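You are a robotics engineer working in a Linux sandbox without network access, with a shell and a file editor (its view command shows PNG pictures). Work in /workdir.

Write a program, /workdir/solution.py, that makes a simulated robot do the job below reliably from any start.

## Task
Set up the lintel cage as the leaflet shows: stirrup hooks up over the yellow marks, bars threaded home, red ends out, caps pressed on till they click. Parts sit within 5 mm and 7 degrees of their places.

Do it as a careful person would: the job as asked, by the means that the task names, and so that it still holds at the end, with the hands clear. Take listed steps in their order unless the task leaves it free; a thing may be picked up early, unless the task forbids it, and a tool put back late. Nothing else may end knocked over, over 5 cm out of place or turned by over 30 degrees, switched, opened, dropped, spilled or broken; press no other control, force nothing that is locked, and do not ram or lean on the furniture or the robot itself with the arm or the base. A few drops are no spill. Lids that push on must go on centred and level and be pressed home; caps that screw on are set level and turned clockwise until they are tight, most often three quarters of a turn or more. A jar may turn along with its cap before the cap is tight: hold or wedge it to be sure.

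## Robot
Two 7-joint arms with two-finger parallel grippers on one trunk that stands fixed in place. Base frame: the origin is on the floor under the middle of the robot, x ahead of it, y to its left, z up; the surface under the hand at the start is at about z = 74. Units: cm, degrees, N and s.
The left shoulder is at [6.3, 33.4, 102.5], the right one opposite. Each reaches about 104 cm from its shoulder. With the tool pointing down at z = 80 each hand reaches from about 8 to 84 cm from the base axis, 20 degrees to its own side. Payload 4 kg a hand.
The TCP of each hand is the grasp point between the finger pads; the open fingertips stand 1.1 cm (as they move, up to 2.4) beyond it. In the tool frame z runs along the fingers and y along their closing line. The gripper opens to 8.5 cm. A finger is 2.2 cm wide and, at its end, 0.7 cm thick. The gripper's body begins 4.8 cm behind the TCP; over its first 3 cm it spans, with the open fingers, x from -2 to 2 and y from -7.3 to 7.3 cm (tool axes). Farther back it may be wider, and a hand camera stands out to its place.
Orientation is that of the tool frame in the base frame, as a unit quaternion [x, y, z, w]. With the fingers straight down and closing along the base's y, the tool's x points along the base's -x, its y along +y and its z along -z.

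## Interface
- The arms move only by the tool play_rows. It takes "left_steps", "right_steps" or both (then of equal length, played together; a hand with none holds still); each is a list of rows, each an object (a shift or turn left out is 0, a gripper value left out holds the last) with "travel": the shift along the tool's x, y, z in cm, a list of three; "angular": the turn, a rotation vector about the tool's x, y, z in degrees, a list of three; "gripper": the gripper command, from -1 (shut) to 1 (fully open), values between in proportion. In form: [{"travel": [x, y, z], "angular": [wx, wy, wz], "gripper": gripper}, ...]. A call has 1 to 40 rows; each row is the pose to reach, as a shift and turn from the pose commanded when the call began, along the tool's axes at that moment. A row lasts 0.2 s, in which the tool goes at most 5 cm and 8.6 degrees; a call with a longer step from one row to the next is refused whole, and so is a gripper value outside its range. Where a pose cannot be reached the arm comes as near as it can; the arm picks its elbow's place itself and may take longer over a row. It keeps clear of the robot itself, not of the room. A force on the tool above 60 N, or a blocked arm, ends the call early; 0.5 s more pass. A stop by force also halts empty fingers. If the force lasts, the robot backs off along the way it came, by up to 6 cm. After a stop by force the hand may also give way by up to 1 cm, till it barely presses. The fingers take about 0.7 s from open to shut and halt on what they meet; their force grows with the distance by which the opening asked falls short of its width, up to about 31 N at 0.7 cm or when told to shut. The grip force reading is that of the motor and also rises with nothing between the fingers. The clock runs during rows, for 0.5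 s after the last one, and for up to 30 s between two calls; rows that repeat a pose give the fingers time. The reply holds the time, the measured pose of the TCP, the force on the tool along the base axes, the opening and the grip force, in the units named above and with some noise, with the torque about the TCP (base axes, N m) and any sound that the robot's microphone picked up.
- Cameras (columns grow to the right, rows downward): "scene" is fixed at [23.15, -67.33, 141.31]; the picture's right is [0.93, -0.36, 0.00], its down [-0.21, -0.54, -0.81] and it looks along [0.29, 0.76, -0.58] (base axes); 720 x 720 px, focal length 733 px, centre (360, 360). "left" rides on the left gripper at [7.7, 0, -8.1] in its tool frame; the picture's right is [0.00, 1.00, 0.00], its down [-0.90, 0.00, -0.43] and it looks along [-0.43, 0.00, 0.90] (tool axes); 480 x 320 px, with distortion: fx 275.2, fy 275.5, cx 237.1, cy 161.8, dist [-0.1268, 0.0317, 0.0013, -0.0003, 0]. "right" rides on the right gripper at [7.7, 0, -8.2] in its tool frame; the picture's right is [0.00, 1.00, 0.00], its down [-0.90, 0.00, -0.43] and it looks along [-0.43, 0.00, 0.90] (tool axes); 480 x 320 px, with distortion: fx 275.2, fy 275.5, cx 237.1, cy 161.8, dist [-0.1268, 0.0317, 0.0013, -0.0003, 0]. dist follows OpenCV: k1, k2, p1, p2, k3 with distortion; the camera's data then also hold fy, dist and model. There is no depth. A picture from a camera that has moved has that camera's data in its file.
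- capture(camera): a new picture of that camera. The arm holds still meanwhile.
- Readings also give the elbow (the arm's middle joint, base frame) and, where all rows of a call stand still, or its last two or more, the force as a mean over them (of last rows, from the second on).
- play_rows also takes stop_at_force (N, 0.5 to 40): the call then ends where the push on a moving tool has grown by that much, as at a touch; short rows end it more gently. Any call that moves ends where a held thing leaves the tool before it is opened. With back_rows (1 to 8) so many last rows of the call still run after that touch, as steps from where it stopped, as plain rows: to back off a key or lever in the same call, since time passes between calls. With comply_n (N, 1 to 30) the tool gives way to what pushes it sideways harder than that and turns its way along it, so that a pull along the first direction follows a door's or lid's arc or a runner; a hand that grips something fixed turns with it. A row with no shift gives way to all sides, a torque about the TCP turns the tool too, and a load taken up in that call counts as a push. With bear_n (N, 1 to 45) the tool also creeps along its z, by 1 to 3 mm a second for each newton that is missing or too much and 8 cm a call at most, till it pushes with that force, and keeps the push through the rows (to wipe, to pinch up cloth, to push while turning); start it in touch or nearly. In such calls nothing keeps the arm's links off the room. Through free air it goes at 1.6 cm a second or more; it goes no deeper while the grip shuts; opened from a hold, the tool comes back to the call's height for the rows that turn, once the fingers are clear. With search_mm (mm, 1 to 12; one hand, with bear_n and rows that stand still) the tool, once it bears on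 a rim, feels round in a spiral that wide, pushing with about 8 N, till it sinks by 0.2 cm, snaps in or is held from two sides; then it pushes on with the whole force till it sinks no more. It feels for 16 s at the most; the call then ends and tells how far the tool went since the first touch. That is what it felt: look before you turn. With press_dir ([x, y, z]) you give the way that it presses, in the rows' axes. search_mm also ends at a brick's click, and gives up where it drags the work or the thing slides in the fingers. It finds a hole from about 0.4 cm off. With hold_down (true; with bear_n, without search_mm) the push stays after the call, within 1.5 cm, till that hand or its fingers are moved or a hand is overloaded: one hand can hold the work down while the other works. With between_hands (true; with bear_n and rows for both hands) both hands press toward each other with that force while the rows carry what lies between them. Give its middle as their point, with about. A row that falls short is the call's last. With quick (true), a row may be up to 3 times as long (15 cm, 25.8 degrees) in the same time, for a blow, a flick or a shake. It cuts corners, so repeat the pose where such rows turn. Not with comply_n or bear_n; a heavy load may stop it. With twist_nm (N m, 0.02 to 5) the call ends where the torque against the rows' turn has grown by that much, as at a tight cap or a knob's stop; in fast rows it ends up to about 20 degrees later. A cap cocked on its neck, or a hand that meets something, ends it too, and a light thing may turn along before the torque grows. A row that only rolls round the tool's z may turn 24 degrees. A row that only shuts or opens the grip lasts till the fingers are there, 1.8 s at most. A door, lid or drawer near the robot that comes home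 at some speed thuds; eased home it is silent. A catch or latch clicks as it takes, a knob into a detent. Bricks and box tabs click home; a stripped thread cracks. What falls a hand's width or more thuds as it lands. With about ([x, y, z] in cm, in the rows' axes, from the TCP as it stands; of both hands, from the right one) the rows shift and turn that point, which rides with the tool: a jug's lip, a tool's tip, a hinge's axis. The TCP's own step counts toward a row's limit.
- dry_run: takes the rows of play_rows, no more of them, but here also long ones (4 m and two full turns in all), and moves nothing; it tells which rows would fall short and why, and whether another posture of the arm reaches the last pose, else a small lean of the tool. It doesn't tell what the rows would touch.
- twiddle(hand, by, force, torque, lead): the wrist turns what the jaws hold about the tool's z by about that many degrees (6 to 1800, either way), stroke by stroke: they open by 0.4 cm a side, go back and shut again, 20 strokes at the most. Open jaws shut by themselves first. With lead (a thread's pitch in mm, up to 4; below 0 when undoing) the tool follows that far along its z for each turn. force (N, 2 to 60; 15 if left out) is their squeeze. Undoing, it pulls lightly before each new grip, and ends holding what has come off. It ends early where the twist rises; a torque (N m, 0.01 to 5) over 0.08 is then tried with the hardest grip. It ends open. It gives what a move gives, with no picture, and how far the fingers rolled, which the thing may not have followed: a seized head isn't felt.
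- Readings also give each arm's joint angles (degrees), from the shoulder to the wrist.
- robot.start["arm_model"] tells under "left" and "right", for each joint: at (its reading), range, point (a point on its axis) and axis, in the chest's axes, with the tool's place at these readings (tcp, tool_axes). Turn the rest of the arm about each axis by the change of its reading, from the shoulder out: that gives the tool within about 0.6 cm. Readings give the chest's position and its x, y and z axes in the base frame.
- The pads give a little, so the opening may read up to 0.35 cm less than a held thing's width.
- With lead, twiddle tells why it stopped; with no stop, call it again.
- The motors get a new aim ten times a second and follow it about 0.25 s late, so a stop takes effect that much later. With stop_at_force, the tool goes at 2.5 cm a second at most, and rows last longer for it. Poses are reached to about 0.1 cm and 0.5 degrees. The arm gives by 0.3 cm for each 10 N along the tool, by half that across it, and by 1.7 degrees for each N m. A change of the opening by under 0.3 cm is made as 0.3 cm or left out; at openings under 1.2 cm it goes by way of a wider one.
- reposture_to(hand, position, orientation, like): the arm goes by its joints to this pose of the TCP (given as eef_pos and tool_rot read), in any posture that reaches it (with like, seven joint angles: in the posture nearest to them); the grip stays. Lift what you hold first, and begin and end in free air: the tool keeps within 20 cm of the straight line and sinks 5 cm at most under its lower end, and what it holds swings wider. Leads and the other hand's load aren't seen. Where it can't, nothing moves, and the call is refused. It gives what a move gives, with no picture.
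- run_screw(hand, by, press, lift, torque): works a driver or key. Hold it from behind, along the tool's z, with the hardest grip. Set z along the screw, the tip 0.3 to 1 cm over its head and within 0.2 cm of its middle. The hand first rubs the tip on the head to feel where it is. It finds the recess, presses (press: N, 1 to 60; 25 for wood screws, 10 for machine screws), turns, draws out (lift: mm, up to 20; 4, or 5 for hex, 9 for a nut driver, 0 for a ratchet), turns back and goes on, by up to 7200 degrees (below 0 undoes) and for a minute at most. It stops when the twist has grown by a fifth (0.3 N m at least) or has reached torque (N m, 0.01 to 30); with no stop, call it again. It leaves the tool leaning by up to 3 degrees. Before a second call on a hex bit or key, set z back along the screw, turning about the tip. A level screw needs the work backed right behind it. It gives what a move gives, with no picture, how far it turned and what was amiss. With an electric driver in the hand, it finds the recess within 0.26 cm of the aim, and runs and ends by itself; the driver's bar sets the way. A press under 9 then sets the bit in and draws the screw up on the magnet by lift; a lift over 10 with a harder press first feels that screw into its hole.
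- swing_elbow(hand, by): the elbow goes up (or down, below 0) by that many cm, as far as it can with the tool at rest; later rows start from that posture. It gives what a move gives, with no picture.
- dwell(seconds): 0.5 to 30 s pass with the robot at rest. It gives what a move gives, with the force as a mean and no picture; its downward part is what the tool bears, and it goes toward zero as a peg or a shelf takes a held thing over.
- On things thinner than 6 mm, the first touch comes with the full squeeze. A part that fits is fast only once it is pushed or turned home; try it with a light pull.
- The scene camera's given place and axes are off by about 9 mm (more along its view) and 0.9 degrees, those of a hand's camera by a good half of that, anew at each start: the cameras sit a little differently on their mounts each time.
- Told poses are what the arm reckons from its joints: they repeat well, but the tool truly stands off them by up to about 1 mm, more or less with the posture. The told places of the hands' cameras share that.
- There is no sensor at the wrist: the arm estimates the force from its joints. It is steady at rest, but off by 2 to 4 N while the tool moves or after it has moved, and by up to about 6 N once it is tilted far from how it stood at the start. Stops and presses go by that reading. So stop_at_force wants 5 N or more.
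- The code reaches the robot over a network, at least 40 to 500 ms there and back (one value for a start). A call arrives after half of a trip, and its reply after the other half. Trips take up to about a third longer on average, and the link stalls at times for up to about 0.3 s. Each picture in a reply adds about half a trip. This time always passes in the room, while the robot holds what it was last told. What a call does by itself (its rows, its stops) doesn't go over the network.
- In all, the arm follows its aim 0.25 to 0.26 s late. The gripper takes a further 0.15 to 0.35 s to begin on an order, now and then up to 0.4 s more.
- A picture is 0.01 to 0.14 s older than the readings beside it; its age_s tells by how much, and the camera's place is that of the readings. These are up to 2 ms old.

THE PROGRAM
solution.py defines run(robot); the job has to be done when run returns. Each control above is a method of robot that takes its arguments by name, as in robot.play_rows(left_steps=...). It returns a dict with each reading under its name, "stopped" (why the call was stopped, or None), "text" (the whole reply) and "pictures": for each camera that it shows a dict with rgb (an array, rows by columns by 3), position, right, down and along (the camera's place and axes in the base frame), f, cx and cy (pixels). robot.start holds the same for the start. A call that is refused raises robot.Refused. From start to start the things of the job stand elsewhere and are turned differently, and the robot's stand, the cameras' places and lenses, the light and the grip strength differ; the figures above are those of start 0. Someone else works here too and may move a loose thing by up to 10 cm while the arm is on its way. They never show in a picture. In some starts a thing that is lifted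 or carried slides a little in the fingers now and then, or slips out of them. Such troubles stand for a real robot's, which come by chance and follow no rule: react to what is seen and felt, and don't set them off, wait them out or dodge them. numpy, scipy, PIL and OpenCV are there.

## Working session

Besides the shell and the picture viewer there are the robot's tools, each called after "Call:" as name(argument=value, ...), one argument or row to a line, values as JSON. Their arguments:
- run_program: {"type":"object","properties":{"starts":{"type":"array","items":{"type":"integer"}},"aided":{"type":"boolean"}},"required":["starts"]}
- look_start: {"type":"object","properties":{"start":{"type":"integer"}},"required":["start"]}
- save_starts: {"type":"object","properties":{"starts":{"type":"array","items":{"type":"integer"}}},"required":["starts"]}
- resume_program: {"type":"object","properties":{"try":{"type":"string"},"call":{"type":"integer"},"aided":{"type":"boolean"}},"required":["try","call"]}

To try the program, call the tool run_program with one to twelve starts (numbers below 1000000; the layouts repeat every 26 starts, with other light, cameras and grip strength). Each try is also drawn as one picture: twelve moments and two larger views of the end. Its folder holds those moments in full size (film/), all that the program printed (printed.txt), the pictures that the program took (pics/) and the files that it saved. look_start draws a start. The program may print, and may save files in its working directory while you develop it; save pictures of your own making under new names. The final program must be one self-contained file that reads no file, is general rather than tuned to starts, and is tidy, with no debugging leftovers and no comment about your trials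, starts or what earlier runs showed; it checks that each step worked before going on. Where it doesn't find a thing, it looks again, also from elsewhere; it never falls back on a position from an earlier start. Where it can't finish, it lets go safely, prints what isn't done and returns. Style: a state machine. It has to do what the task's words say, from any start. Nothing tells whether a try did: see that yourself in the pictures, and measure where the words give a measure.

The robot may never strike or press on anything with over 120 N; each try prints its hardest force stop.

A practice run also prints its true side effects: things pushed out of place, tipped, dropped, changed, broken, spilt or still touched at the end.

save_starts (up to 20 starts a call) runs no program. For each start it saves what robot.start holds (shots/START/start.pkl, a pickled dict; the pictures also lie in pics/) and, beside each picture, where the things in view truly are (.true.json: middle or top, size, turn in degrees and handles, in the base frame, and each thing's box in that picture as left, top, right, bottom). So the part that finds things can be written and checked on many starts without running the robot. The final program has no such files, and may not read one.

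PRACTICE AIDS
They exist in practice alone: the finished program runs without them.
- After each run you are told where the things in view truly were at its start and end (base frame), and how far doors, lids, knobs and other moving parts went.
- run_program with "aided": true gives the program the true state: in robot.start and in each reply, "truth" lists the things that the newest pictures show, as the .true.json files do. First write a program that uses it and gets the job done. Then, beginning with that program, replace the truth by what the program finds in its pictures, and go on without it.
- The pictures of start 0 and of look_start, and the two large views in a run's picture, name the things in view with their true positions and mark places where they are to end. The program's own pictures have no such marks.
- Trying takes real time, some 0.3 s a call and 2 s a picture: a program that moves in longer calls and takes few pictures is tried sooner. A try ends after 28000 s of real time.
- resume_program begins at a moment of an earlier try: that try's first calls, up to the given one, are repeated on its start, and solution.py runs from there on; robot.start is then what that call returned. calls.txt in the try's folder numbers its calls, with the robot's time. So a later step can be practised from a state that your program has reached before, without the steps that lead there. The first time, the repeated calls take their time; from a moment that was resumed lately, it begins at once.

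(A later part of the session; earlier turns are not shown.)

```bash
cd /workdir; cat src/15_wire.py src/40_parts.py src/45_find.py
```

```text
# ----------------------------------------------------------------------------- pictures

# A small network that tells rusty wire from wood, shadows and paint by the colours across a line.
# Each row is one hidden unit: fifteen input weights, its bias and its output weight.
WIRE_UNITS = np.float32([
    [-167, -351, 189, 120, 609, -292, -169, -563, 180, 10, -80, -119, -10, 8, 52, 1, 10],
    [6, 19, -3, -8, -273, 207, -202, 184, -330, 66, -69, 274, -4, 2, 3, 1, 10],
    [3, -7, 10, -3, -37, 20, 9, 177, -121, -2, -67, -15, 7, -65, -131, -3, -10],
    [-2, 98, -6, -29, 56, 42, -110, -298, 94, 9, -9, 67, -9, 34, 49, 4, -10],
    [13, -12, 28, -2, 0, 25, 3, 201, -134, -18, -36, 76, 17, 71, -46, 12, -10],
    [6, -64, 22, -3, -47, -56, -14, -255, 50, 18, 102, -41, 5, -415, -48, -3, -10],
    [21, 105, 150, -61, 81, -324, 31, -52, -124, -1, 139, 98, -1, 8, -16, 13, -10],
    [3, -22, -48, -22, -155, 168, -43, -11, -27, 10, 40, 65, -34, 105, 57, -12, -10],
    [-8, -176, -105, -28, 293, 247, 29, -84, -142, -43, 217, 97, 24, 20, -127, -18, -10],
    [-2, -15, -60, -128, -350, 117, 36, 78, -417, -67, -108, 196, 0, -70, -22, 15, -10],
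    [-55, -179, -16, 93, 118, 66, -23, -41, -27, 17, 33, 14, 14, -257, -96, 29, -10],
    [-17, -79, -23, 14, 581, 244, 13, -132, -107, 4, -36, -19, 9, 415, 416, -27, -10]]) / 10
WIRE_BIAS = 8.7

# ---------------------------------------------------------------------------- the parts

def tube_outline(points, tangents, radius, eye, layer):
    """The two sides of a tube as they show from an eye."""
    across = np.cross(tangents, unit(points - eye))
    outward = np.r_[unit(across), -unit(across)]
    outline = Outline(np.tile(points, (2, 1)) + radius * outward,
                      np.tile(np.broadcast_to(tangents, points.shape), (2, 1)),
                      outward, np.full(len(outward), layer))
    return outline.only(np.tile(np.linalg.norm(across, axis=1) > 0.1, 2))


def joined(*outlines):
    return Outline(*(np.concatenate([getattr(outline, name) for outline in outlines])
                     for name in ("points", "tangents", "outward", "layers")))


def axes_along(direction):
    """Axes whose y is a direction and whose x is level."""
    direction = unit(direction)
    level = unit(np.cross(direction, Z + 1e-4 * X))
    return np.stack([level, direction, np.cross(level, direction)], axis=-1)


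def rings(profile, count):
    """Points on circles about the y axis, each given by its y and its radius."""
    return np.array([(radius * np.cos(angle), y, radius * np.sin(angle))
                     for y, radius in profile for angle in np.arange(count) * 2 * np.pi / count])


def evenly(line, spacing, image):
    """Points along a line and its tangents there, evenly spaced along an image of the line."""
    lengths = np.r_[0, np.cumsum(np.linalg.norm(np.diff(image, axis=0), axis=1))]
    marks = np.arange(spacing / 2, lengths[-1], spacing)
    before, points, after = (np.stack([np.interp(marks + step, lengths, row) for row in line.T], axis=1)
                             for step in (-spacing / 3, 0.0, spacing / 3))
    return points, unit(after - before)


def stirrup_wire(spacing):
    """Points along a stirrup's wire, from the end of one hook to the end of the other, and tangents."""
    def bend(x, y, z, first, last):
        return [(x + 1.2 * np.cos(angle), y, z + 1.2 * np.sin(angle))
                for angle in np.radians(np.linspace(first, last, 10))]

    line = np.array(bend(-3, 0.28, 4, 225, 90) + bend(3, 0, 4, 90, 0) + bend(3, 0, -4, 0, -90)
                    + bend(-3, 0, -4, 270, 180) + bend(-3, -0.32, 4, 180, 45))
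    tail = np.array([2.0, 0.0, -2.0])
    line = np.vstack([line[0] + tail, line, line[-1] + tail])
    return evenly(line, spacing, line)


# The tool's pose is given in the part's frame, and the pinched rod's in the tool's frame.
Grasp = namedtuple("Grasp", "cost tool rod width firm")


def pinch(cost, rod, width, lean, bite, swap=1, firm=True):
    """The grasp on a rod that runs along the y axis of a frame, coming down its z.

    The fingers lean toward y, their pads reach past the rod's axis by the bite, and the
    camera looks along y, or against it if swap is -1.
    """
    sine, cosine = np.sin(np.radians(swap * lean)), np.cos(np.radians(lean))
    inset = min(PAD_HALF, bite / (2 * abs(sine) + 1e-6))
    contact = (np.sign(sine) * (PAD_HALF - inset), 0.0,
               fingertip(width) - (bite - inset * abs(sine)) / cosine)
    rotation = tool_axes(90 * swap, swap * lean)
    tool = make_pose(-rotation @ contact, rotation)
    return Grasp(cost, rod @ tool, inverse(tool), width, firm)


def makeshift_grasps(rods, width, leans, bites):
    """Grasps that will do for a part that lies awkwardly; the rods are (cost, frame)."""
    return [pinch(2 + cost + abs(lean) / 60 + (0.3 + abs(lean) / 150) / bite, rod, width, lean, bite, swap, False)
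            for (cost, rod), lean, bite, swap in itertools.product(rods, leans, bites, (1, -1))]


class Part:
    """A part that is round about its y axis, unless its class says otherwise.

    BOXES enclose it and HOLDER is what it is stored on, both in its own frame. FLIPS are the
    turns under which it looks much the same, SYMMETRIES those that change nothing, and SLIPS
    the turns that it may make between the pads. Its pose is None while that is not known.
    """

    FLIPS = SYMMETRIES = [np.eye(4)]
    LEAST_SHARE = 0.5
    SLIPS = [(pitch, 0, 0) for pitch in (0, -3, 3, -7, 7, -12, 12, -18, 18, -25, 25)]

    def __init__(self):
        self.pose = None

    @staticmethod
    def plain(pose):
        """The simplest of the poses that put the part in the same place."""
        return make_pose(place(pose), axes_along(pose[:3, 1]))

    @classmethod
    def stored(cls, poses):
        """Whether a part at a pose is as upright and as high as on its holder."""
        return (np.abs(poses[..., 2, 3] - BENCH_Z - cls.STORED_HEIGHT) < 0.6) & (np.abs(poses[..., 2, 2]) > 0.985)

    @classmethod
    def on_holder(cls, pose):
        return make_pose((*pose[:2, 3], BENCH_Z + cls.STORED_HEIGHT), axes_along(pose[:3, 1] * (X + Y)))

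    @staticmethod
    def strength(view, outline, scale, pixels, normals):
        """How clearly the outline shows at these pixels; from 1 on it counts."""
        return view.contrast(pixels, normals, outline.layers) / 5


class Stirrup(Part):
    """Its frame: x across it with the hooks at -x, y through it, z toward the hooks' end."""

    NAME = "stirrup"
    BOXES = [((-4.5, -0.3, -5.5), (4.5, 0.3, -4.9)), ((-4.5, -0.3, 4.9), (4.5, 0.45, 5.5)),
             ((-4.5, -0.5, -5.5), (-3.9, 0.3, 5.5)), ((3.9, -0.3, -5.5), (4.5, 0.3, 5.5)),
             ((-4.1, 0.0, 1.0), (-1.7, 0.6, 3.4)), ((-2.4, -0.6, 2.7), (0.0, 0.0, 5.1))]
    POINTS, TANGENTS = stirrup_wire(0.5)
    EXTENT = (4.2, 0.0, 7.0)
    FLIPS = [np.eye(4)] + [make_pose(rotation=turn(180 * axis)) for axis in (X, Y, Z)]
    STORED_HEIGHT = 6.25
    TAKEN_FROM = Y
    HOLDER = [((-5.1, -1.1, -STORED_HEIGHT), (5.1, -0.4, -3.05)), ((-5.1, 0.4, -STORED_HEIGHT), (5.1, 1.1, -3.05))]
    SLIPS = sorted(itertools.product(range(-18, 19, 9), range(-60, 61, 10), [0]), key=np.linalg.norm)

    @staticmethod
    def plain(pose):
        return pose

    @staticmethod
    @cache
    def grasps():
        top = make_pose((0.7, 0.05, 5.2), turn(87.6 * Z))
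        sides = [top] + [make_pose(rotation=turn(angle * Y)) @ make_pose((shift, 0, half), turn(90 * Z))
                         for angle, half, shifts in ((90, 4.2, (-2.5, 0, 2.5)), (180, 5.2, (-1.5, 1.5)),
                                                     (270, 4.2, (-2.5, 0)))
                         for shift in shifts]
        rods = [(abs(roll) / 120 + (side is not top), nudged(side, (0, 0, 0, 0, roll, 0)))
                for side in sides for roll in range(-135, 136, 15)]
        return ([pinch(abs(lean) / 40, top, 0.6, lean, 1.3, swap)
                 for lean in (0, -10, 10, -20, 20) for swap in (1, -1)]
                + makeshift_grasps(rods, 0.6, (0, -25, 25, -45, 45), (1.2, 0.7, 0.45, 0.3, 0.15)))

    @classmethod
    def outline(cls, eye):
        across = np.cross(cls.TANGENTS, unit(cls.POINTS - eye))
        outline = Outline(cls.POINTS, cls.TANGENTS, unit(across), np.zeros(len(across)))
        return outline.only(np.linalg.norm(across, axis=1) > 0.3)

    @staticmethod
    def strength(view, outline, scale, pixels, normals):
        odds = view.wire_odds(pixels, normals, 0.3 * scale[:, None, None])
        return 2.5 + gaussian_filter1d(odds, 1.5, axis=1)

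    @staticmethod
    def maps(view):
        return [view.wire_maps.max(axis=0), *view.wire_maps]

    @staticmethod
    def seeds(evidence, points, seen):
        """Poses from pairs of points where wires run toward a common corner."""
        directions = unit([steps for steps in itertools.product(range(-2, 3), repeat=3)
                           if steps > (0, 0, 0) and np.abs(steps).max() == 2])
        support = sum(evidence.at(points[:, None] + shift * directions, 1, directions, seen[..., None])
                      for shift in (-0.8, 0, 0.8))
        best = np.argsort(-support.max(axis=1))[:1500]
        points, tangents = points[best], directions[support[best].argmax(axis=1)]
        first, second = cKDTree(points).query_pairs(11.0, output_type="ndarray").T
        offset, normal = points[second] - points[first], np.cross(tangents[first], tangents[second])
        corner = ((np.linalg.norm(normal, axis=1) > 0.95) & (np.abs((offset * normal).sum(axis=1)) < 1)
                  & (np.linalg.norm(np.cross(offset, tangents[first]), axis=1) > 2))
        chosen = RANDOM.permutation(np.flatnonzero(corner))[:5000]
        first, offset = first[chosen], offset[chosen]
        along = (offset * tangents[first]).sum(axis=1, keepdims=True) * tangents[first]
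        sides = unit(1e-3 * tangents[first] - along), unit(offset - along)
        return np.concatenate([make_pose(points[first] + along + 4.2 * x + 5.2 * z,
                                         np.stack([x, np.cross(z, x), z], axis=-1))
                               for x, z in (sides, sides[::-1])])

    @classmethod
    def rate(cls, evidence, poses):
        ring = slice(10, -9, 2)
        points = transform(poses, cls.POINTS[ring])
        in_rack = cls.stored(poses)[:, None] & (points[..., 2] < BENCH_Z + 3)
        return np.average(evidence.at(points, 1, rotate(poses, cls.TANGENTS[ring])), 1, 1 - 0.7 * in_rack)


class Bar(Part):
    """Its frame: y runs from the red end to the tip."""

    NAME = "bar"
    HALF = 19.5
    RED_LENGTH = 4.5
    BOXES = [((-0.55, -HALF, -0.55), (0.55, HALF, 0.55))]
    EXTENT = (0.0, HALF, 0.0)
    LEAST_SHARE = 0.35
    STORED_HEIGHT = 2.1
    TAKEN_FROM = X
    HOLDER = [((left, y - 0.85, -2.1), (right, y + 0.85, top)) for y in (-11.5, 11.5)
              for left, right, top in ((-2.6, 2.6, -0.6), (-1.2, -0.65, 0.5), (0.65, 1.2, 0.5))]
    END_GRASPS = [pinch(1.5 - bite, make_pose(-17.9 * Y), 1.0, 30, bite) for bite in (1.5, 1.1, 0.7, 0.45)]

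    @staticmethod
    @cache
    def grasps():
        rods = [(abs(shift) / 3, make_pose(shift * Y)) for shift in range(-8, 9, 2)]
        return ([pinch(0.0, make_pose(-4.2 * Y), 1.0, 30, 1.5)]
                + makeshift_grasps(rods, 1.0, (0, -20, 20), (1.2, 0.8, 0.55, 0.4, 0.25, 0.1)))

    @classmethod
    def outline(cls, eye):
        radius, band = 0.53, cls.RED_LENGTH - cls.HALF
        facing = unit(eye * (1, 0, 1))
        across = np.cross(facing, Y)
        rows = [(y * Y + radius * (side * np.cos(angle) * facing + np.sin(angle) * across),
                 np.cos(angle) * across - side * np.sin(angle) * facing, out * Y, layer)
                for y, out, side, layer in ((-cls.HALF, -1, np.sign(eye[1] + cls.HALF), RED),
                                            (band, 1, 1, RED),
                                            (cls.HALF, 1, np.sign(cls.HALF - eye[1]), STEEL))
                for angle in np.linspace(-0.5, 0.5, 5)]
        return joined(tube_outline(np.arange(0.4 - cls.HALF, band, 0.6)[:, None] * Y, Y, radius, eye, RED),
                      tube_outline(np.arange(band + 0.8, cls.HALF, 0.9)[:, None] * Y, Y, radius, eye, STEEL),
                      Outline(*(np.array(column) for column in zip(*rows))))

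    @staticmethod
    def maps(view):
        return [np.clip(3 * view.layers[RED] - 60, 0, 100), np.clip(5 * view.layers[STEEL] - 40, 0, 100)]

    @classmethod
    def seeds(cls, evidence, points, seen):
        """Bars that run from a red point in any direction, most of them nearly level."""
        slopes = RANDOM.choice((0.0, 0.0, 0.1, 0.4), (30000, 1))
        directions = unit(RANDOM.normal(size=(30000, 3)) * (X + Y + slopes * Z))
        return make_pose(RANDOM.choice(points, 30000) + (cls.HALF - cls.RED_LENGTH / 2) * directions,
                         axes_along(directions))

    @classmethod
    def rate(cls, evidence, poses):
        band = cls.RED_LENGTH - cls.HALF
        red, steel = (evidence.at(transform(poses, np.linspace(first, last, count)[:, None] * Y), layer)
                      for layer, (first, last, count) in enumerate([(0.2 - cls.HALF, band - 0.2, 6),
                                                                    (band + 0.5, cls.HALF - 0.3, 14)]))
        return np.sqrt(red.mean(axis=1) * steel.mean(axis=1))


class Cap(Part):
    """Its frame: y runs from the dome to the mouth of the socket."""

    NAME = "cap"
    HALF = 1.95
    BOXES = [((-1.9, -HALF, -1.9), (1.9, -0.65, 1.9)), ((-0.95, -0.65, -0.95), (0.95, HALF, 0.95))]
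    EXTENT = (0.0, HALF, 0.0)
    STEM = rings([(-0.65, 0.925), (HALF, 0.925)], 24)
    HEAD = rings([(-0.65, 1.9), (-1.4, 1.9), (-1.8, 1.2), (-HALF, 0.5)], 24)
    SYMMETRIES = [make_pose(rotation=turn(angle * Y)) for angle in sorted(range(-160, 181, 20), key=abs)]
    STORED_HEIGHT = 2.4
    TAKEN_FROM = -Y
    HOLDER = [((-2.0, -3.9, -STORED_HEIGHT), (2.0, 3.9, -1.9)), ((-1.4, 0.9, -1.9), (1.4, 1.9, -0.7))]

    @staticmethod
    @cache
    def grasps():
        rims = [(0.0, make_pose(-1.05 * Y, turn(angle * X))) for angle in range(-60, 91, 15)]
        stems = [(0.3, make_pose(1.1 * Y, turn(angle * X))) for angle in range(-90, 1, 15)]
        return ([pinch(0.0, make_pose(-1.05 * Y), 3.8, 30, 1.4)]
                + makeshift_grasps(rims, 3.8, [0], (1.0, 0.5)) + makeshift_grasps(stems, 1.85, [0], (1.0, 0.5)))

    @classmethod
    def outline(cls, eye):
        def flat(points):
            local = (eye - points) @ axes_along(eye)
            return np.float32(local[:, ::2] / local[:, 1:2] * np.linalg.norm(eye))

        rims = [body[cv2.convexHull(flat(body), returnPoints=False)[:, 0]] for body in (cls.STEM, cls.HEAD)]
        outlines = []
        for rim, other in zip(rims, rims[::-1]):
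            loop = np.r_[rim, rim[:1]]
            points, tangents = evenly(loop, 0.25, flat(loop))
            across = np.cross(tangents, points - eye)
            outward = unit(across * ((points - rim.mean(axis=0)) * across).sum(axis=1, keepdims=True))
            free = [cv2.pointPolygonTest(flat(other), point.tolist(), True) < -0.25 for point in flat(points)]
            outlines.append(Outline(points, tangents, outward, np.full(len(points), YELLOW)).only(free))
        return joined(*outlines)

    @staticmethod
    def strength(view, outline, scale, pixels, normals):
        contrast = view.contrast(pixels, normals, outline.layers)
        return np.tanh(contrast / 12) * (1 + view.sharpness(pixels, normals) / 10)

    @staticmethod
    def maps(view):
        return [np.clip(3 * view.layers[YELLOW] - 60, 0, 100)]

    @staticmethod
    def seeds(evidence, points, seen):
        return make_pose(RANDOM.choice(points, 8000), axes_along(RANDOM.normal(size=(8000, 3))))

    @staticmethod
    def rate(evidence, poses):
        skin = np.r_[rings([(-1.1, 1.8)], 12), rings([(0.5, 0.85), (1.8, 0.85)], 5)]
        return evidence.at(transform(poses, skin)).mean(axis=1)


# ------------------------------------------------------------------------ finding parts

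def fit(kind, guess, views, solids, spread=(1, 1, 1, 20, 20, 20), reach=0.6, pivot=None):
    """Moves a part's outline onto the edges in the views.

    The guess may shift and turn about a pivot by about the spread. Gives the pose and the
    share of the visible outline that lies on edges.
    """
    pivot = guess if pivot is None else pivot
    local = inverse(pivot) @ guess
    if kind.stored(guess):
        solids = solids + [boxes_at(kind.on_holder(guess), kind.HOLDER)]

    def match(view, pose, reach):
        eye = transform(inverse(pose), place(view.pose))
        outline = kind.outline(eye)
        outline = outline.only(view.sees(transform(pose, outline.points)))
        framed = len(outline.points)
        outline = outline.only(view.sees(transform(pose, outline.points), solids))
        scale = view.focal[0] / np.linalg.norm(outline.points - eye, axis=1)
        pixels, normals = view.normals(outline.at(pose))
        found, strength = nearest_peaks(partial(kind.strength, view, outline, scale), pixels, normals,
                                        np.clip(reach * scale, 2, 20))
        normals = normals / np.hypot(0.9, 0.08 * scale)[:, None]
        good = strength > 1
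        close = good & (np.abs(((found - pixels) * normals).sum(axis=1)) < 1)
        return view, outline.points[good], found[good], normals[good], (close.sum(), len(close), framed)

    def misfit(values):
        pose = nudged(pivot, values) @ local
        return np.concatenate([((view.project(transform(pose, points))[0] - found) * normals).sum(axis=1)
                               for view, points, found, normals, _ in matches])

    values = np.zeros(6)
    for stage_reach in np.geomspace(reach, 0.15, int(3 + 4 * reach)):
        matches = [match(view, nudged(pivot, values) @ local, stage_reach) for view in views]
        values = adjust(misfit, values, np.divide(spread, 4), 4 * stage_reach)
    close, visible, framed = np.sum([counts for *_, counts in matches], axis=0)
    return nudged(pivot, values) @ local, close / max(visible, 0.55 * framed, 25)


def silhouette(view, solids):
    """The pixels of a view that the solids cover."""
    covered = np.zeros(view.size[::-1], np.uint8)
    for frame, lows, highs in solids:
        for low, high in zip(lows, highs):
            pixels, inside = view.project(surface((frame, [low], [high])))
            if inside.any():
                cv2.fillConvexPoly(covered, cv2.convexHull(np.int32(pixels[inside] + 0.5)), 1)
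    return covered > 0


class Evidence:
    """Maps of where one kind of part shows in several views, with the known ones blanked out."""

    UNSEEN = 255

    def __init__(self, kind, views, known):
        self.views, self.maps = views, [np.uint8(kind.maps(view)) for view in views]
        for view, maps in zip(self.views, self.maps):
            maps[:, silhouette(view, [boxes_at(pose, kind.BOXES) for pose in known])] = 0
            maps[:, silhouette(view, view.hands)] = self.UNSEEN

    def at(self, points, layer=0, tangents=None, seen=None):
        """The mean of a map (0 to 1) over the views; tangents pick among maps for compass directions."""
        total, count = 0.0, 0.0
        for index, (view, maps) in enumerate(zip(self.views, self.maps)):
            pixels, inside = view.project(points)
            columns, rows = np.moveaxis(np.clip(pixels + 0.5, 0, view.size - 1).astype(int), -1, 0)
            layers = layer
            if tangents is not None:
                layers = layer + (compass_index(view.project(points + 0.1 * tangents)[0] - pixels) + 4) % 8
            values = maps[layers, rows, columns]
            inside = (inside if seen is None else seen[index]) & (values != self.UNSEEN)
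            total, count = total + values * inside, count + inside
        return total / 100 / np.maximum(count, 3)


def rough_poses(kind, evidence, centre, solids):
    """The poses around a point that the evidence favours, the best first."""
    across, up = np.arange(-28, 28, 0.4), np.arange(BENCH_Z + 0.3, BENCH_Z + 16, 0.4)
    points = np.stack(np.meshgrid(centre[0] + across, centre[1] + across, up), axis=-1).reshape(-1, 3)
    points = points[np.argsort(-evidence.at(points))[:16000]]
    seen = np.array([view.sees(points, solids) for view in evidence.views])
    likely = evidence.at(points, seen=seen) > 0.6
    if not likely.any():
        return []
    poses = kind.seeds(evidence, points[likely], seen[:, likely])

    def distinct(poses, count):
        shapes = axes(poses) * kind.EXTENT @ axes(poses).swapaxes(1, 2)
        marks = np.c_[place(poses), 0.7 * shapes.reshape(-1, 9)]
        order, kept = np.argsort(-kind.rate(evidence, poses)), []
        while len(order) and len(kept) < count:
            kept.append(order[0])
            order = order[np.linalg.norm(marks[order] - marks[order[0]], axis=1) > 0.9]
        return poses[kept]

    for count, size in ((300, 0.5), (200, 0.4), (120, 0.3), (80, 0.25), (50, 0.2), (40, 0.15), (30, 0.1)):
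        changes = size * RANDOM.normal(size=(30, 6)) * np.repeat((1, 60 / max(kind.EXTENT)), 3)
        changes[0] = 0.0
        tries = nudged(distinct(poses, count)[:, None], changes)
        ratings = kind.rate(evidence, tries.reshape(-1, 4, 4)).reshape(-1, len(changes))
        poses = tries[np.arange(len(tries)), ratings.argmax(axis=1)]
    bottoms = transform(poses, kind.outline(100 * (X + Y + Z)).points)[..., 2].min(axis=1)
    likely = (bottoms > BENCH_Z - 0.8) & (kind.rate(evidence, poses) > 0.45)
    return list(distinct(poses[likely], 14)) if likely.any() else []


def search(kind, count, views, centre, solids, known):
    """The poses of up to so many parts of a kind around a point, apart from the known ones."""
    found, candidates = [], []
    while len(found) < count:
        evidence, fresh = Evidence(kind, views, known + found), not candidates
        others = solids + [boxes_at(pose, kind.BOXES) for pose in found]
        candidates = candidates or rough_poses(kind, evidence, centre, others)
        candidates.sort(key=lambda pose: -kind.rate(evidence, pose[None])[0])
        fits = [fit(kind, pose @ flip, views, others, reach=0.45) for pose in candidates[:2] for flip in kind.FLIPS]
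        pose, share = max(fits, key=lambda result: result[1], default=(None, 0.0))
        if share > 0.6 and kind.rate(evidence, pose[None])[0] > 0.45:
            found.append(kind.plain(pose))
        elif fresh:
            break
        else:
            candidates = []
    return found
```

```bash
cd /workdir; for f in trace.py drop.py cfg.py lg.sh sum.py ed.py; do echo "## $f"; cat dev/$f; done; dev/build.sh dev/trace.py dev/rec.py; ls runs | tail -5
```

```text
## trace.py


# ---- development trace ----
import builtins as _b, time as _t
np.set_printoptions(suppress=True, precision=2, linewidth=220)
_LOG = open('log.txt', 'w'); _J = [None]
def _n(): return len(_J[0].link.robot.log) - 1
def log(*a): _b.print(_n(), *a, file=_LOG, flush=True)
def print(*a): log('PRINT', *a); _b.print(_n(), *a)
def _d(a, b):
    d = inverse(a) @ b; return np.r_[place(d), turn_vector(axes(d))]
def _inJ(p): return _d(_J[0].jig, p)
def _err(kind, p):
    T = [t for t in _J[0].link.readings.get('truth', []) if kind.NAME in t['name']]
    if not T: return ''
    t = min(T, key=lambda t: np.linalg.norm(t['centre'] - place(p)))
    return 'err', rotate(inverse(_J[0].jig), place(p) - t['centre']), t['tilt']
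def _wrap(cls, name, after=None, before=None):
    f = getattr(cls, name)
    def g(s, *a, **k):
        b = before(s, *a, **k) if before else None
        r = f(s, *a, **k)
        if after: after(s, r, b, *a, **k)
        return r
    g.__name__ = name; setattr(cls, name, g)
_wrap(Job, '__init__', lambda s, *a: _J.__setitem__(0, s))
for _s in 'find_jig measure_jig survey pick lift withdraw set_down lay_down seat_stirrup thread_bar press_cap verify recover finish'.split():
    _wrap(Job, _s, before=lambda s, _s=_s: log('==', _s, s.seat and s.seat.name, 't', s.link.readings['time'], 'cpu', round(_t.process_time())))
_S = []
_fit = fit
def fit(*a, **k):
    r = _fit(*a, **k); _S.append(round(float(r[1]), 2)); return r
_cal = calibrate
def calibrate(j, v):
    r = _cal(j, v); log('cal', place(r[0]), turn_vector(axes(r[0])), np.array(r[1]), _J[0].left.mount, _J[0].right.mount)
    _pickle.dump((r[0], _J[0].left.mount, _J[0].right.mount, _J[0].left.tint, _J[0].right.tint), open('cal.pkl', 'wb')); return r
_spot = spot_jig
def spot_jig(v):
    r = _spot(v); log('spot', round(r[0], 2)); return r
_search = search
def search(kind, count, views, *a):
    r = _search(kind, count, views, *a); log('search', kind.NAME, count, len(r), 'views', len(views)); return r
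_wrap(Job, 'locate', lambda s, r, b, part, *a, **k: log('  locate', part.NAME, _S, _inJ(part.pose), 'moved', _d(b, part.pose), *_err(part, part.pose)), lambda s, part, *a, **k: (_S.clear(), part.pose)[1])
_wrap(Job, 'measure_load', lambda s, r, b, *a, **k: log('  load', [max(_S)], len(_S), 'change', _d(inverse(b), inverse(s.arm.grasp.tool)), *_err(s.part, s.arm.load_pose)), lambda s, *a, **k: (_S.clear(), s.arm.grasp.tool)[1])
_wrap(Job, 'let_go', before=lambda s, *a, **k: log('  let go', _inJ(s.arm.load_pose), 'F', rotate(inverse(s.jig), s.arm.force), *_err(s.part, s.arm.load_pose)))
_wrap(Bench, 'pick', lambda s, r, b, arm, part, g, goals=(): (not r or not r.grasp.firm) and log('  plan', len(g), len(goals), 'cpu', round(_t.process_time() - b, 1), *(r and (np.array([r.grasp.cost, r.cost, r.opening]), place(r.grasp.tool), r.tool[:3, 2]) or [None])), lambda *a: _t.process_time())
_wrap(Link, 'call', lambda s, r, b, c, **k: (r.get('stopped') or r.get('heard')) and log('  !', (r.get('stopped') or '')[:60], r.get('heard'), 'F', _J[0].arm.force))
## drop.py


# ---- development: lets parts fall, to practise the recovery ----
_DROP = dict(rng=None, left=None, done=set())
_ROWS = {'stirrup': 26, 'bar': 70, 'cap': 22}
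_play = Arm.play
def _dropping(s, rows, **o):
    job, D = _J[0], _DROP
    if D['rng'] is None: D['rng'] = np.random.default_rng(int(np.asarray(s.link.robot.start['pictures']['left']['rgb']).sum()) + SEED)
    if not (s.load and 'travel' in rows[0] and s.load.NAME in DROP_KINDS and job.seat.name not in D['done']): return _play(s, rows, **o)
    if D['left'] is None: D['left'] = int(D['rng'].integers(1, _ROWS[s.load.NAME] if D['rng'].random() < .4 else 20))
    if D['left'] > len(rows):
        D['left'] -= len(rows); return _play(s, rows, **o)
    k = D['left']; rows = [dict(r) for r in rows[:k + 2]]; rows[max(0, k - 2)]['gripper'] = 2 * (s.grasp.width + 0.8) / 8.5 - 1
    _play(s, rows, **o); r = _play(s, [{'gripper': -1}]); D['done'].add(job.seat.name); D['left'] = None
    log('DROPPED', s.load.NAME, _inJ(s.load_pose))
    return dict(r, stopped='the held thing left the tool (test)')
Arm.play = _dropping
_choose = Job.choose
def choose(s):
    seat = next((seat for seat in s.seats if seat.part is None), None)
    if DROP_KINDS == ('stirrup',) and seat and seat.kind is not Stirrup: return None
    return _choose(s)
Job.choose = choose
## cfg.py

DROP_KINDS = ('stirrup',); SEED = 0
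## lg.sh
#!/bin/bash
# lg.sh run_dir from to : the notable lines of a trace log
awk -v a=${2:-0} -v b=${3:-99999} '$1>=a && $1<=b' /workdir/runs/$1/log.txt | grep -v "locate stirrup.*err.* [0-2]$" | grep -v "== recover\|== survey\|== verify\|(test)\|search [a-z]* 0 0\|plan [0-9]* 1 .*None" | sed 's/array//g; s/moved \[[^]]*\]//; s/  */ /g; s/ t [0-9.]* cpu [0-9]*//' | cut -c1-170
## sum.py
# sum.py run_prefix : statistics out of the trace logs
import sys,glob,re,numpy as np,collections
np.set_printoptions(suppress=True, precision=2, linewidth=190)
S=collections.defaultdict(list); F=[]
for d in sorted(sum((glob.glob(f'/workdir/runs/{p}*') for p in sys.argv[1:]),[])):
    st=None; f=[]
    for l in open(d+'/log.txt'):
        w=l.split(); A=[np.array(x.replace(',',' ').split(),float) for x in re.findall(r'\[([-\d\s.,e]*)\]',l)] if w[1] in('locate','load','!','cal') else None
        if w[1]=='==': st=w[2]; kind=[k for k in('stirrup','bar','cap','None') if k in w[3:]][0]
        if w[1]=='locate': S[st,w[2]].append((A[0][-1],d[-11:],w[0],*(A[3] if len(A)>3 else [0,0,0])))
        if w[1]=='load': S['load',kind].append((A[0].max(),d[-11:],w[0],*(A[2] if len(A)>2 else [0,0,0])))
        if w[1]=='!' and 'snap' in l: f.append(round(np.linalg.norm(A[-1])))
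        if w[1]=='spot': f.append(w[2])
        if w[1]=='cal' and len(A[2])>1: f.append((len(A[2]),float(A[2].min())))
    print(d[14:],f,'laydowns',open(d+'/log.txt').read().count('== lay_down'))
for k,v in sorted(S.items()):
    v.sort(); E=np.array([x[3:] for x in v]); print(k,len(v),'median',v[len(v)//2][0],'low',[(float(x[0]),*x[1:3]) for x in v[:3]],'err90',np.percentile(np.abs(E),90,axis=0))
## ed.py
def sub(f,a,b,c=1):
    import glob
    f=f if '/' in f else glob.glob(f'/workdir/src/{f}*')[0]
    s=open(f).read(); assert s.count(a)>=1,(f,a); open(f,'w').write(s.replace(a,b,c))
def block(f,a,b,new):
    import glob
    f=f if '/' in f else glob.glob(f'/workdir/src/{f}*')[0]; s=open(f).read(); i=s.index(a); j=s.index(b,i) if b else len(s); open(f,'w').write(s[:i]+new+s[j:])
1914 /workdir/solution.py
021_start3
021_start4
021_start8
021_start9
022_start8
```

Call:
run_program(
  starts=[19,22,23,1,5,10],
  aided=true,
)

```text
start 19: the program ran to its end; ended at 609 s after 366 calls; force stops 0; side effects: none; picture: runs/023_start19/film.png
truly, at the start (base frame, cm): lintel stirrup middle [46.3, 30.0, 80.3], turned -91.0 degrees; lintel stirrup middle [46.2, 25.0, 80.3], turned -91.0 degrees; lintel stirrup middle [46.0, 20.0, 80.3], turned -91.0 degrees; lintel stirrup middle [45.9, 15.0, 80.3], turned -91.0 degrees; lintel stirrup middle [45.8, 10.0, 80.3], turned -91.0 degrees; red-ended bar middle [41.3, -18.8, 76.1], turned 179.0 degrees; red-ended bar middle [45.1, -18.8, 76.1], turned -1.0 degrees; red-ended bar middle [49.1, -18.9, 76.1], turned -1.0 degrees; red-ended bar middle [53.3, -19.0, 76.1], turned 179.0 degrees; mushroom cap middle [71.4, -12.4, 76.4], turned 175.0 degrees; mushroom cap middle [71.2, -20.2, 76.4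], turned 175.0 degrees; mushroom cap middle [71.0, -27.9, 76.4], turned 175.0 degrees; mushroom cap middle [70.9, -35.7, 76.4], turned 175.0 degrees
truly, at the end (base frame, cm): lintel stirrup middle [63.5, 16.9, 83.0], turned -91.0 degrees; lintel stirrup middle [63.3, 11.2, 83.0], turned 89.0 degrees; lintel stirrup middle [63.3, 5.9, 83.0], turned -91.0 degrees; red-ended bar middle [60.3, 14.1, 87.0], turned 179.0 degrees; red-ended bar middle [66.5, 14.0, 87.0], turned -1.0 degrees; red-ended bar middle [60.3, 14.1, 78.8], turned -1.0 degrees; red-ended bar middle [66.5, 14.0, 78.8], turned 179.0 degrees; mushroom cap middle [59.9, -4.7, 87.0], turned 178.0 degrees; mushroom cap middle [66.1, -4.9, 87.0], turned -1.0 degrees; mushroom cap middle [59.9, -4.7, 78.8], turned -1.0 degrees; mushroom cap middle [66.1, -4.9, 78.8], turned 178.0 degrees
366 The cage is set up.

start 22: the program ran to its end; ended at 1354 s after 697 calls; force stops 0; side effects: none; picture: runs/023_start22/film.png
truly, at the start (base frame, cm): lintel stirrup middle [47.9, 31.1, 80.3], turned -89.0 degrees; lintel stirrup middle [48.0, 26.1, 80.3], turned -89.0 degrees; lintel stirrup middle [48.1, 21.1, 80.3], turned -89.0 degrees; lintel stirrup middle [48.2, 16.1, 80.3], turned -89.0 degrees; lintel stirrup middle [48.3, 11.1, 80.3], turned -89.0 degrees; red-ended bar middle [44.9, -17.8, 76.1], turned -179.0 degrees; red-ended bar middle [48.7, -17.8, 76.1], turned 1.0 degrees; red-ended bar middle [52.7, -17.7, 76.1], turned 1.0 degrees; red-ended bar middle [56.9, -17.6, 76.1], turned -179.0 degrees; mushroom cap middle [74.7, -10.2, 76.4], turned 177.0 degrees; mushroom cap middle [74.8, -18.0, 76.4], turned 177.0 degrees; mushroom cap middle [75.0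, -25.8, 76.4], turned 177.0 degrees; mushroom cap middle [75.1, -33.6, 76.4], turned 177.0 degrees
truly, at the end (base frame, cm): lintel stirrup middle [65.3, 29.5, 83.0], turned -90.0 degrees; lintel stirrup middle [65.6, 18.4, 83.0], turned -89.0 degrees; lintel stirrup middle [65.7, 12.9, 83.0], turned 91.0 degrees; lintel stirrup middle [65.9, 7.6, 83.0], turned -88.0 degrees; red-ended bar middle [62.6, 15.8, 87.0], turned -179.0 degrees; red-ended bar middle [68.8, 15.9, 87.0], turned 1.0 degrees; red-ended bar middle [62.6, 15.8, 78.8], turned 1.0 degrees; red-ended bar middle [68.8, 15.9, 78.8], turned -179.0 degrees; mushroom cap middle [69.2, -3.0, 87.0], turned 9.0 degrees; mushroom cap middle [66.1, -15.7, 75.9], turned 127.0 degrees; mushroom cap middle [62.9, -3.1, 78.8], turned 178.0 degrees; mushroom cap middle [69.2, -3.0, 78.8], turned 179.0 degrees
330 press_cap: stopped in row 6 (right hand): the held thing left the tool
697 Not done: upper near cap

start 23: the program ran to its end; ended at 655 s after 377 calls; force stops 0; side effects: none; picture: runs/023_start23/film.png
truly, at the start (base frame, cm): lintel stirrup middle [41.1, 41.9, 80.3], turned -85.0 degrees; lintel stirrup middle [41.6, 37.0, 80.3], turned -85.0 degrees; lintel stirrup middle [42.0, 32.0, 80.3], turned -85.0 degrees; lintel stirrup middle [42.5, 27.0, 80.3], turned -85.0 degrees; lintel stirrup middle [43.0, 22.0, 80.3], turned -85.0 degrees; red-ended bar middle [41.8, -7.1, 76.1], turned -175.0 degrees; red-ended bar middle [45.6, -6.7, 76.1], turned 5.0 degrees; red-ended bar middle [49.6, -6.4, 76.1], turned 5.0 degrees; red-ended bar middle [53.8, -6.0, 76.1], turned -175.0 degrees; mushroom cap middle [70.9, 2.7, 76.4], turned -179.0 degrees;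 mushroom cap middle [71.7, -5.0, 76.4], turned -179.0 degrees; mushroom cap middle [72.4, -12.8, 76.4], turned -179.0 degrees; mushroom cap middle [73.1, -20.6, 76.4], turned -179.0 degrees
truly, at the end (base frame, cm): lintel stirrup middle [58.8, 41.9, 83.0], turned -85.0 degrees; lintel stirrup middle [59.3, 36.1, 83.0], turned 95.0 degrees; lintel stirrup middle [59.7, 30.6, 83.0], turned -85.0 degrees; lintel stirrup middle [60.2, 25.3, 83.0], turned 94.0 degrees; lintel stirrup middle [60.8, 20.0, 83.0], turned -85.0 degrees; red-ended bar middle [56.9, 27.8, 87.0], turned -175.0 degrees; red-ended bar middle [63.1, 28.4, 87.0], turned 5.0 degrees; red-ended bar middle [56.9, 27.8, 78.8], turned 5.0 degrees; red-ended bar middle [63.1, 28.4, 78.8], turned -175.0 degrees; mushroom cap middle [58.6, 9.0, 87.0], turned -175.0 degrees; mushroom cap middle [64.9, 9.6, 87.0], turned -179.0 degrees; mushroom cap middle [58.7, 9.0, 78.8], turned -175.0 degrees; mushroom cap middle [64.9, 9.6, 78.8], turned -175.0 degrees
377 The cage is set up.

start 1: the program ran to its end; ended at 764 s after 361 calls; force stops 0; side effects: none; picture: runs/023_start1/film.png
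truly, at the start (base frame, cm): lintel stirrup middle [44.6, 37.9, 80.3], turned -92.0 degrees; lintel stirrup middle [44.5, 32.9, 80.3], turned -92.0 degrees; lintel stirrup middle [44.3, 27.9, 80.3], turned -92.0 degrees; lintel stirrup middle [44.1, 22.9, 80.3], turned -92.0 degrees; lintel stirrup middle [43.9, 17.9, 80.3], turned -92.0 degrees; red-ended bar middle [39.0, -10.9, 76.1], turned 178.0 degrees; red-ended bar middle [42.8, -11.0, 76.1], turned -2.0 degrees; red-ended bar middle [46.8, -11.1, 76.1], turned -2.0 degrees; red-ended bar middle [51.0, -11.3, 76.1], turned 178.0 degrees; mushroom cap middle [69.1, -4.9, 76.4], turned 174.0 degrees; mushroom cap middle [68.9, -12.7, 76.4], turned 174.0 degrees; mushroom cap middle [68.6, -20.5, 76.4], turned 174.0 degrees; mushroom cap middle [68.3, -28.3, 76.4], turned 174.0 degrees
truly, at the end (base frame, cm): lintel stirrup middle [61.7, 24.5, 83.0], turned -92.0 degrees; lintel stirrup middle [61.4, 18.9, 83.0], turned 89.0 degrees; lintel stirrup middle [61.4, 13.4, 83.0], turned -91.0 degrees; red-ended bar middle [58.4, 21.8, 87.0], turned 178.0 degrees; red-ended bar middle [64.7, 21.6, 87.0], turned -2.0 degrees; red-ended bar middle [58.5, 21.8, 78.8], turned -2.0 degrees; red-ended bar middle [64.7, 21.6, 78.8], turned 178.0 degrees; mushroom cap middle [57.8, 2.9, 87.0], turned 2.0 degrees; mushroom cap middle [64.0, 2.7, 87.0], turned 178.0 degrees; mushroom cap middle [57.8, 2.9, 78.8], turned 177.0 degrees; mushroom cap middle [64.0, 2.7, 78.8], turned 177.0 degrees
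361 The cage is set up.

start 5: the program ran to its end; ended at 686 s after 372 calls; force stops 0; side effects: none; picture: runs/023_start5/film.png
truly, at the start (base frame, cm): lintel stirrup middle [49.0, 33.2, 80.3], turned -94.0 degrees; lintel stirrup middle [48.6, 28.2, 80.3], turned -94.0 degrees; lintel stirrup middle [48.2, 23.2, 80.3], turned -94.0 degrees; lintel stirrup middle [47.9, 18.2, 80.3], turned -94.0 degrees; lintel stirrup middle [47.5, 13.2, 80.3], turned -94.0 degrees; red-ended bar middle [41.5, -15.3, 76.1], turned 176.0 degrees; red-ended bar middle [45.3, -15.6, 76.1], turned -4.0 degrees; red-ended bar middle [49.3, -15.9, 76.1], turned -4.0 degrees; red-ended bar middle [53.4, -16.2, 76.1], turned 176.0 degrees; mushroom cap middle [71.8, -10.5, 76.4], turned 172.0 degrees; mushroom cap middle [71.2, -18.3, 76.4], turned 172.0 degrees; mushroom cap middle [70.7, -26.0, 76.4], turned 172.0 degrees; mushroom cap middle [70.1, -33.8, 76.4], turned 172.0 degrees
truly, at the end (base frame, cm): lintel stirrup middle [65.9, 24.5, 83.0], turned 86.0 degrees; lintel stirrup middle [65.6, 19.1, 83.0], turned -94.0 degrees; lintel stirrup middle [65.0, 13.6, 83.0], turned 87.0 degrees; lintel stirrup middle [64.8, 8.1, 83.0], turned -95.0 degrees; red-ended bar middle [62.1, 16.6, 87.0], turned 176.0 degrees; red-ended bar middle [68.4, 16.1, 87.0], turned -4.0 degrees; red-ended bar middle [62.2, 16.6, 78.8], turned -4.0 degrees; red-ended bar middle [68.4, 16.1, 78.8], turned 176.0 degrees; mushroom cap middle [60.7, -2.3, 87.0], turned 174.0 degrees; mushroom cap middle [67.0, -2.7, 87.0], turned 174.0 degrees; mushroom cap middle [60.8, -2.3, 78.8], turned -4.0 degrees; mushroom cap middle [67.0, -2.7, 78.8], turned -4.0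 degrees
372 The cage is set up.

start 10: the program ran to its end; ended at 709 s after 365 calls; force stops 0; side effects: none; picture: runs/023_start10/film.png
truly, at the start (base frame, cm): lintel stirrup middle [39.9, 34.0, 80.3], turned -84.0 degrees; lintel stirrup middle [40.4, 29.0, 80.3], turned -84.0 degrees; lintel stirrup middle [41.0, 24.0, 80.3], turned -84.0 degrees; lintel stirrup middle [41.5, 19.1, 80.3], turned -84.0 degrees; lintel stirrup middle [42.1, 14.1, 80.3], turned -84.0 degrees; red-ended bar middle [41.3, -15.1, 76.1], turned -174.0 degrees; red-ended bar middle [45.1, -14.6, 76.1], turned 6.0 degrees; red-ended bar middle [49.1, -14.2, 76.1], turned 6.0 degrees; red-ended bar middle [53.3, -13.7, 76.1], turned -174.0 degrees; mushroom cap middle [70.3, -4.8, 76.4], turned -178.0 degrees; mushroom cap middle [71.2, -12.5, 76.4], turned -178.0 degrees; mushroom cap middle [72.0, -20.3, 76.4], turned -178.0 degrees; mushroom cap middle [72.9, -28.0, 76.4], turned -178.0 degrees
truly, at the end (base frame, cm): lintel stirrup middle [57.4, 34.1, 83.0], turned -84.0 degrees; lintel stirrup middle [58.1, 28.7, 83.0], turned 96.0 degrees; lintel stirrup middle [58.7, 23.2, 83.0], turned -84.0 degrees; lintel stirrup middle [59.3, 17.6, 83.0], turned 95.0 degrees; lintel stirrup middle [60.0, 12.1, 83.0], turned -85.0 degrees; red-ended bar middle [55.9, 20.0, 87.0], turned -174.0 degrees; red-ended bar middle [62.1, 20.7, 87.0], turned 6.0 degrees; red-ended bar middle [55.9, 20.0, 78.8], turned 6.0 degrees; red-ended bar middle [62.1, 20.7, 78.8], turned -174.0 degrees; mushroom cap middle [57.9, 1.3, 87.0], turned -174.0 degrees; mushroom cap middle [64.1, 1.9, 87.0], turned -174.0 degrees; mushroom cap middle [57.9, 1.3, 78.8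], turned -174.0 degrees; mushroom cap middle [64.1, 1.9, 78.8], turned 176.0 degrees
365 The cage is set up.
```

```bash
cd /workdir; python dev/sum.py 023; dev/lg.sh 023_start22 315 480
```

```text
023_start1 ['0.81', (12, 0.87), 14, 22, 24, 15] laydowns 0
023_start10 ['0.94', (12, 0.9), 30, 23, 22, 22] laydowns 0
023_start19 ['0.74', (12, 0.67), 22, 21, 23, 23] laydowns 0
023_start22 ['0.75', (12, 0.85), 24, 23, 16] laydowns 0
023_start23 ['0.92', (12, 0.9), 16, 30, 23, 23] laydowns 0
023_start5 ['0.74', (12, 0.91), 23, 29, 15, 16] laydowns 0
('load', 'bar') 24 median 0.78 low [(0.6, '/023_start5', '196'), (0.67, '/023_start5', '273'), (0.67, '023_start19', '265')] err90 [0.07 0.24 0.19]
('load', 'cap') 35 median 0.89 low [(0.75, '023_start22', '642'), (0.76, '023_start22', '227'), (0.8, '023_start22', '358')] err90 [0.1  0.09 0.19]
('load', 'stirrup') 32 median 0.79 low [(0.72, '/023_start5', '75'), (0.72, '023_start23', '90'), (0.73, '023_start10', '81')] err90 [0.18 0.11 0.16]
('pick', 'bar') 48 median 0.76 low [(0.61, '023_start22', '205'), (0.64, '/023_start5', '206'), (0.64, '023_start19', '308')] err90 [0.13 0.23 0.23]
('pick', 'cap') 34 median 0.95 low [(0.8, '023_start22', '242'), (0.81, '023_start22', '398'), (0.81, '023_start22', '601')] err90 [0.2  0.2  0.15]
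('pick', 'stirrup') 30 median 0.74 low [(0.6, '023_start22', '118'), (0.64, '/023_start5', '89'), (0.64, '023_start19', '119')] err90 [0.09 0.13 0.08]
('survey', 'bar') 24 median 0.84 low [(0.75, '023_start19', '48'), (0.78, '023_start19', '48'), (0.8, '023_start10', '54')] err90 [0.19 0.21 0.26]
('survey', 'cap') 36 median 0.87 low [(0.7, '023_start22', '396'), (0.71, '023_start19', '48'), (0.71, '023_start22', '599')] err90 [0.15 0.15 0.2 ]
('survey', 'stirrup') 30 median 0.8 low [(0.7, '023_start19', '64'), (0.72, '023_start22', '63'), (0.74, '023_start19', '64')] err90 [0.09 0.12 0.08]
('verify', 'bar') 24 median 0.67 low [(0.54, '023_start19', '286'), (0.55, '/023_start5', '292'), (0.55, '023_start19', '180')] err90 [0.14 0.19 0.19]
('verify', 'cap') 23 median 0.93 low [(0.88, '023_start22', '368'), (0.92, '/023_start1', '252'), (0.92, '/023_start5', '263')] err90 [0.15 0.08 0.09]
('verify', 'stirrup') 30 median 0.76 low [(0.65, '023_start22', '152'), (0.67, '023_start19', '134'), (0.68, '/023_start1', '150')] err90 [0.26 0.16 0.13]
315 == thread_bar upper near bar
316 ! stopped in row 30 (right hand): the force on the tool change None F [-2.8 -0.9 1.1]
317 let go [-3.07 -2.82 10.03 1.51 0.4 -0.12] F [-3.95 -2.73 1.6 ] err [ 0.09 -0.1 0.57] 90
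323 locate bar [0.75] [-3.29 -2.68 9.68 0.42 0.01 0.28] err [-0.13 0.04 0.22] 90
323 == pick upper far cap
325 locate cap [0.98] [ 8.49 -36.72 -1.05 -0.42 -1.05 -1.03] err [0.09 0.02 0.1 ] 90
328 == press_cap upper far cap
330 ! stopped in row 6 (right hand): the held thing left the tool; thud F [-1.6 1.4 -1.8]
330 PRINT press_cap: stopped in row 6 (right hand): the held thing left the tool
347 locate cap [0.86] [ 8.35 -29.01 -1.03 -0.71 -8.38 -1.16] err [-0.1 -0.07 0.12] 90
347 search cap 1 1 views 6
347 locate cap [0.77] [ 2.92 -34.49 -1.48 55.67 83.04 87.5 ] err [-0.12 -0.05 0.17] 180
347 plan 73 3 cpu 4.0 None
347 == pick upper far cap
349 locate cap [0.93] [ 8.48 -28.97 -1.05 -0.47 -8.36 -1.02] err [ 0.03 -0.03 0.09] 90
352 == press_cap upper far cap
358 load [0.8] 1 change [ 0.04 0.03 -0.06 2.31 0.03 -0.08] err [0.07 0.03 0.09] 90
361 ! snap F [ -2.8 -15.5 -0.5]
362 let go [ 3.09 -21.55 9.52 -0.6 0.06 -0.9 ] F [-0.76 -2.99 -2.4 ] err [0.01 0.09 0.06] 90
368 locate cap [0.88] [ 3.09 -21.62 9.56 -0.09 -0.08 -0.64] err [0.01 0.02 0.1 ] 90
368 plan 73 4 cpu 3.8 None
368 plan 73 4 cpu 3.8 None
368 plan 73 0 cpu 0.0 [2.6 0. 4.05] [-0. 2.49 0. ] [ 0.04 0.02 -1. ]
368 == pick upper near cap
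370 locate cap [1.0] [ 2.83 -34.47 -1.58 56.04 83.69 87.03] err [-0.22 -0.04 0.07] 180
373 == lift upper near cap
377 load [0.92] 1 change [ 0.04 0.11 0.05 4.42 -0.04 1.09] err [-0.04 0.04 0.11] 180
377 == set_down upper near cap
381 ! stopped in row 9 (right hand): the force on the tool changed None F [-0.7 0.4 0. ]
381 let go [ 0.03 -33.97 -1.42 56.26 93.79 87.82] F [-0.69 0.41 0. ] err [-0.02 0.01 0.12] 178
396 search cap 1 1 views 6
396 locate cap [0.7] [ -0.18 -34.29 -1.35 23.51 93.78 126.45] err [-0.23 -0.21 0.29] 180
396 plan 73 4 cpu 3.4 None
396 plan 73 4 cpu 3.4 None
396 plan 73 0 cpu 0.0 [2.6 0. 4.05] [-0. 2.49 0. ] [ 0.11 0.26 -0.96]
396 == pick upper near cap
398 locate cap [0.81] [ -0.2 -34.28 -1.41 23.51 93.77 126.45] err [-0.25 -0.19 0.23] 180
401 == lift upper near cap
407 load [0.98] 1 change [ 0.03 -0.08 0.21 16.21 -0.01 1.01] err [-0.08 0.05 0.21] 180
407 == set_down upper near cap
409 ! stopped in row 10 (right hand): the force on the tool change None F [-1.1 1.7 0.3]
409 let go [ 0.04 -33.99 -1.29 15.22 103.16 131.93] F [-1.07 1.72 0.3 ] err [-0.11 -0. 0.15] 167
429 search cap 1 1 views 6
429 locate cap [0.85] [ 0.22 -33.49 -1.47 72.88 -58.78 -62.14] err [-0.04 -0.01 0.17] 180
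429 plan 73 4 cpu 3.7 None
429 plan 73 4 cpu 3.7 None
429 plan 73 0 cpu 0.0 [2.6 0. 4.05] [-0. 2.49 0. ] [-0.04 0. -1. ]
429 == pick upper near cap
431 locate cap [0.93] [ 0.12 -33.4 -1.52 72.75 -58.64 -62.27] err [-0.14 0.09 0.13] 180
434 == lift upper near cap
439 load [0.92] 1 change [-0.04 -0.1 -0.1 -1.59 0.03 -0.66] err [-0.04 0.08 0.05] 180
439 == set_down upper near cap
441 ! stopped in row 9 (right hand): the force on the tool changed None F [-1.4 1.1 0.6]
441 let go [ 0. -34. -1.56 67.81 -68.52 -71.41] F [-1.38 1.13 0.6 ] err [-0.05 0.08 -0.02] 179
458 search cap 1 1 views 6
458 locate cap [0.78] [ 0.14 -34.14 -1.62 53.74 -82.99 -93.35] err [ 0.09 -0.06 0.02] 180
458 plan 73 4 cpu 3.4 None
458 plan 73 4 cpu 3.4 None
458 plan 73 0 cpu 0.0 [2.6 0. 4.05] [-0. 2.49 0. ] [-0.06 0.08 -0.99]
458 == pick upper near cap
462 locate cap [0.86] [ 0.1 -34.19 -1.59 53.85 -83.33 -93.03] err [ 0.05 -0.11 0.05] 180
465 == lift upper near cap
470 load [0.97] 1 change [ 0.02 0.3 0.26 8.04 -0.04 -0.07] err [-0.04 0.08 0.22] 180
470 == set_down upper near cap
474 ! stopped in row 9 (right hand): the force on the tool changed None F [-0.6 1.2 0.9]
474 let go [ 0.05 -34.06 -1.27 44.51 -109.79 -95.15] F [-0.58 1.21 0.9 ] err [-0.11 0.03 0.27] 175
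```

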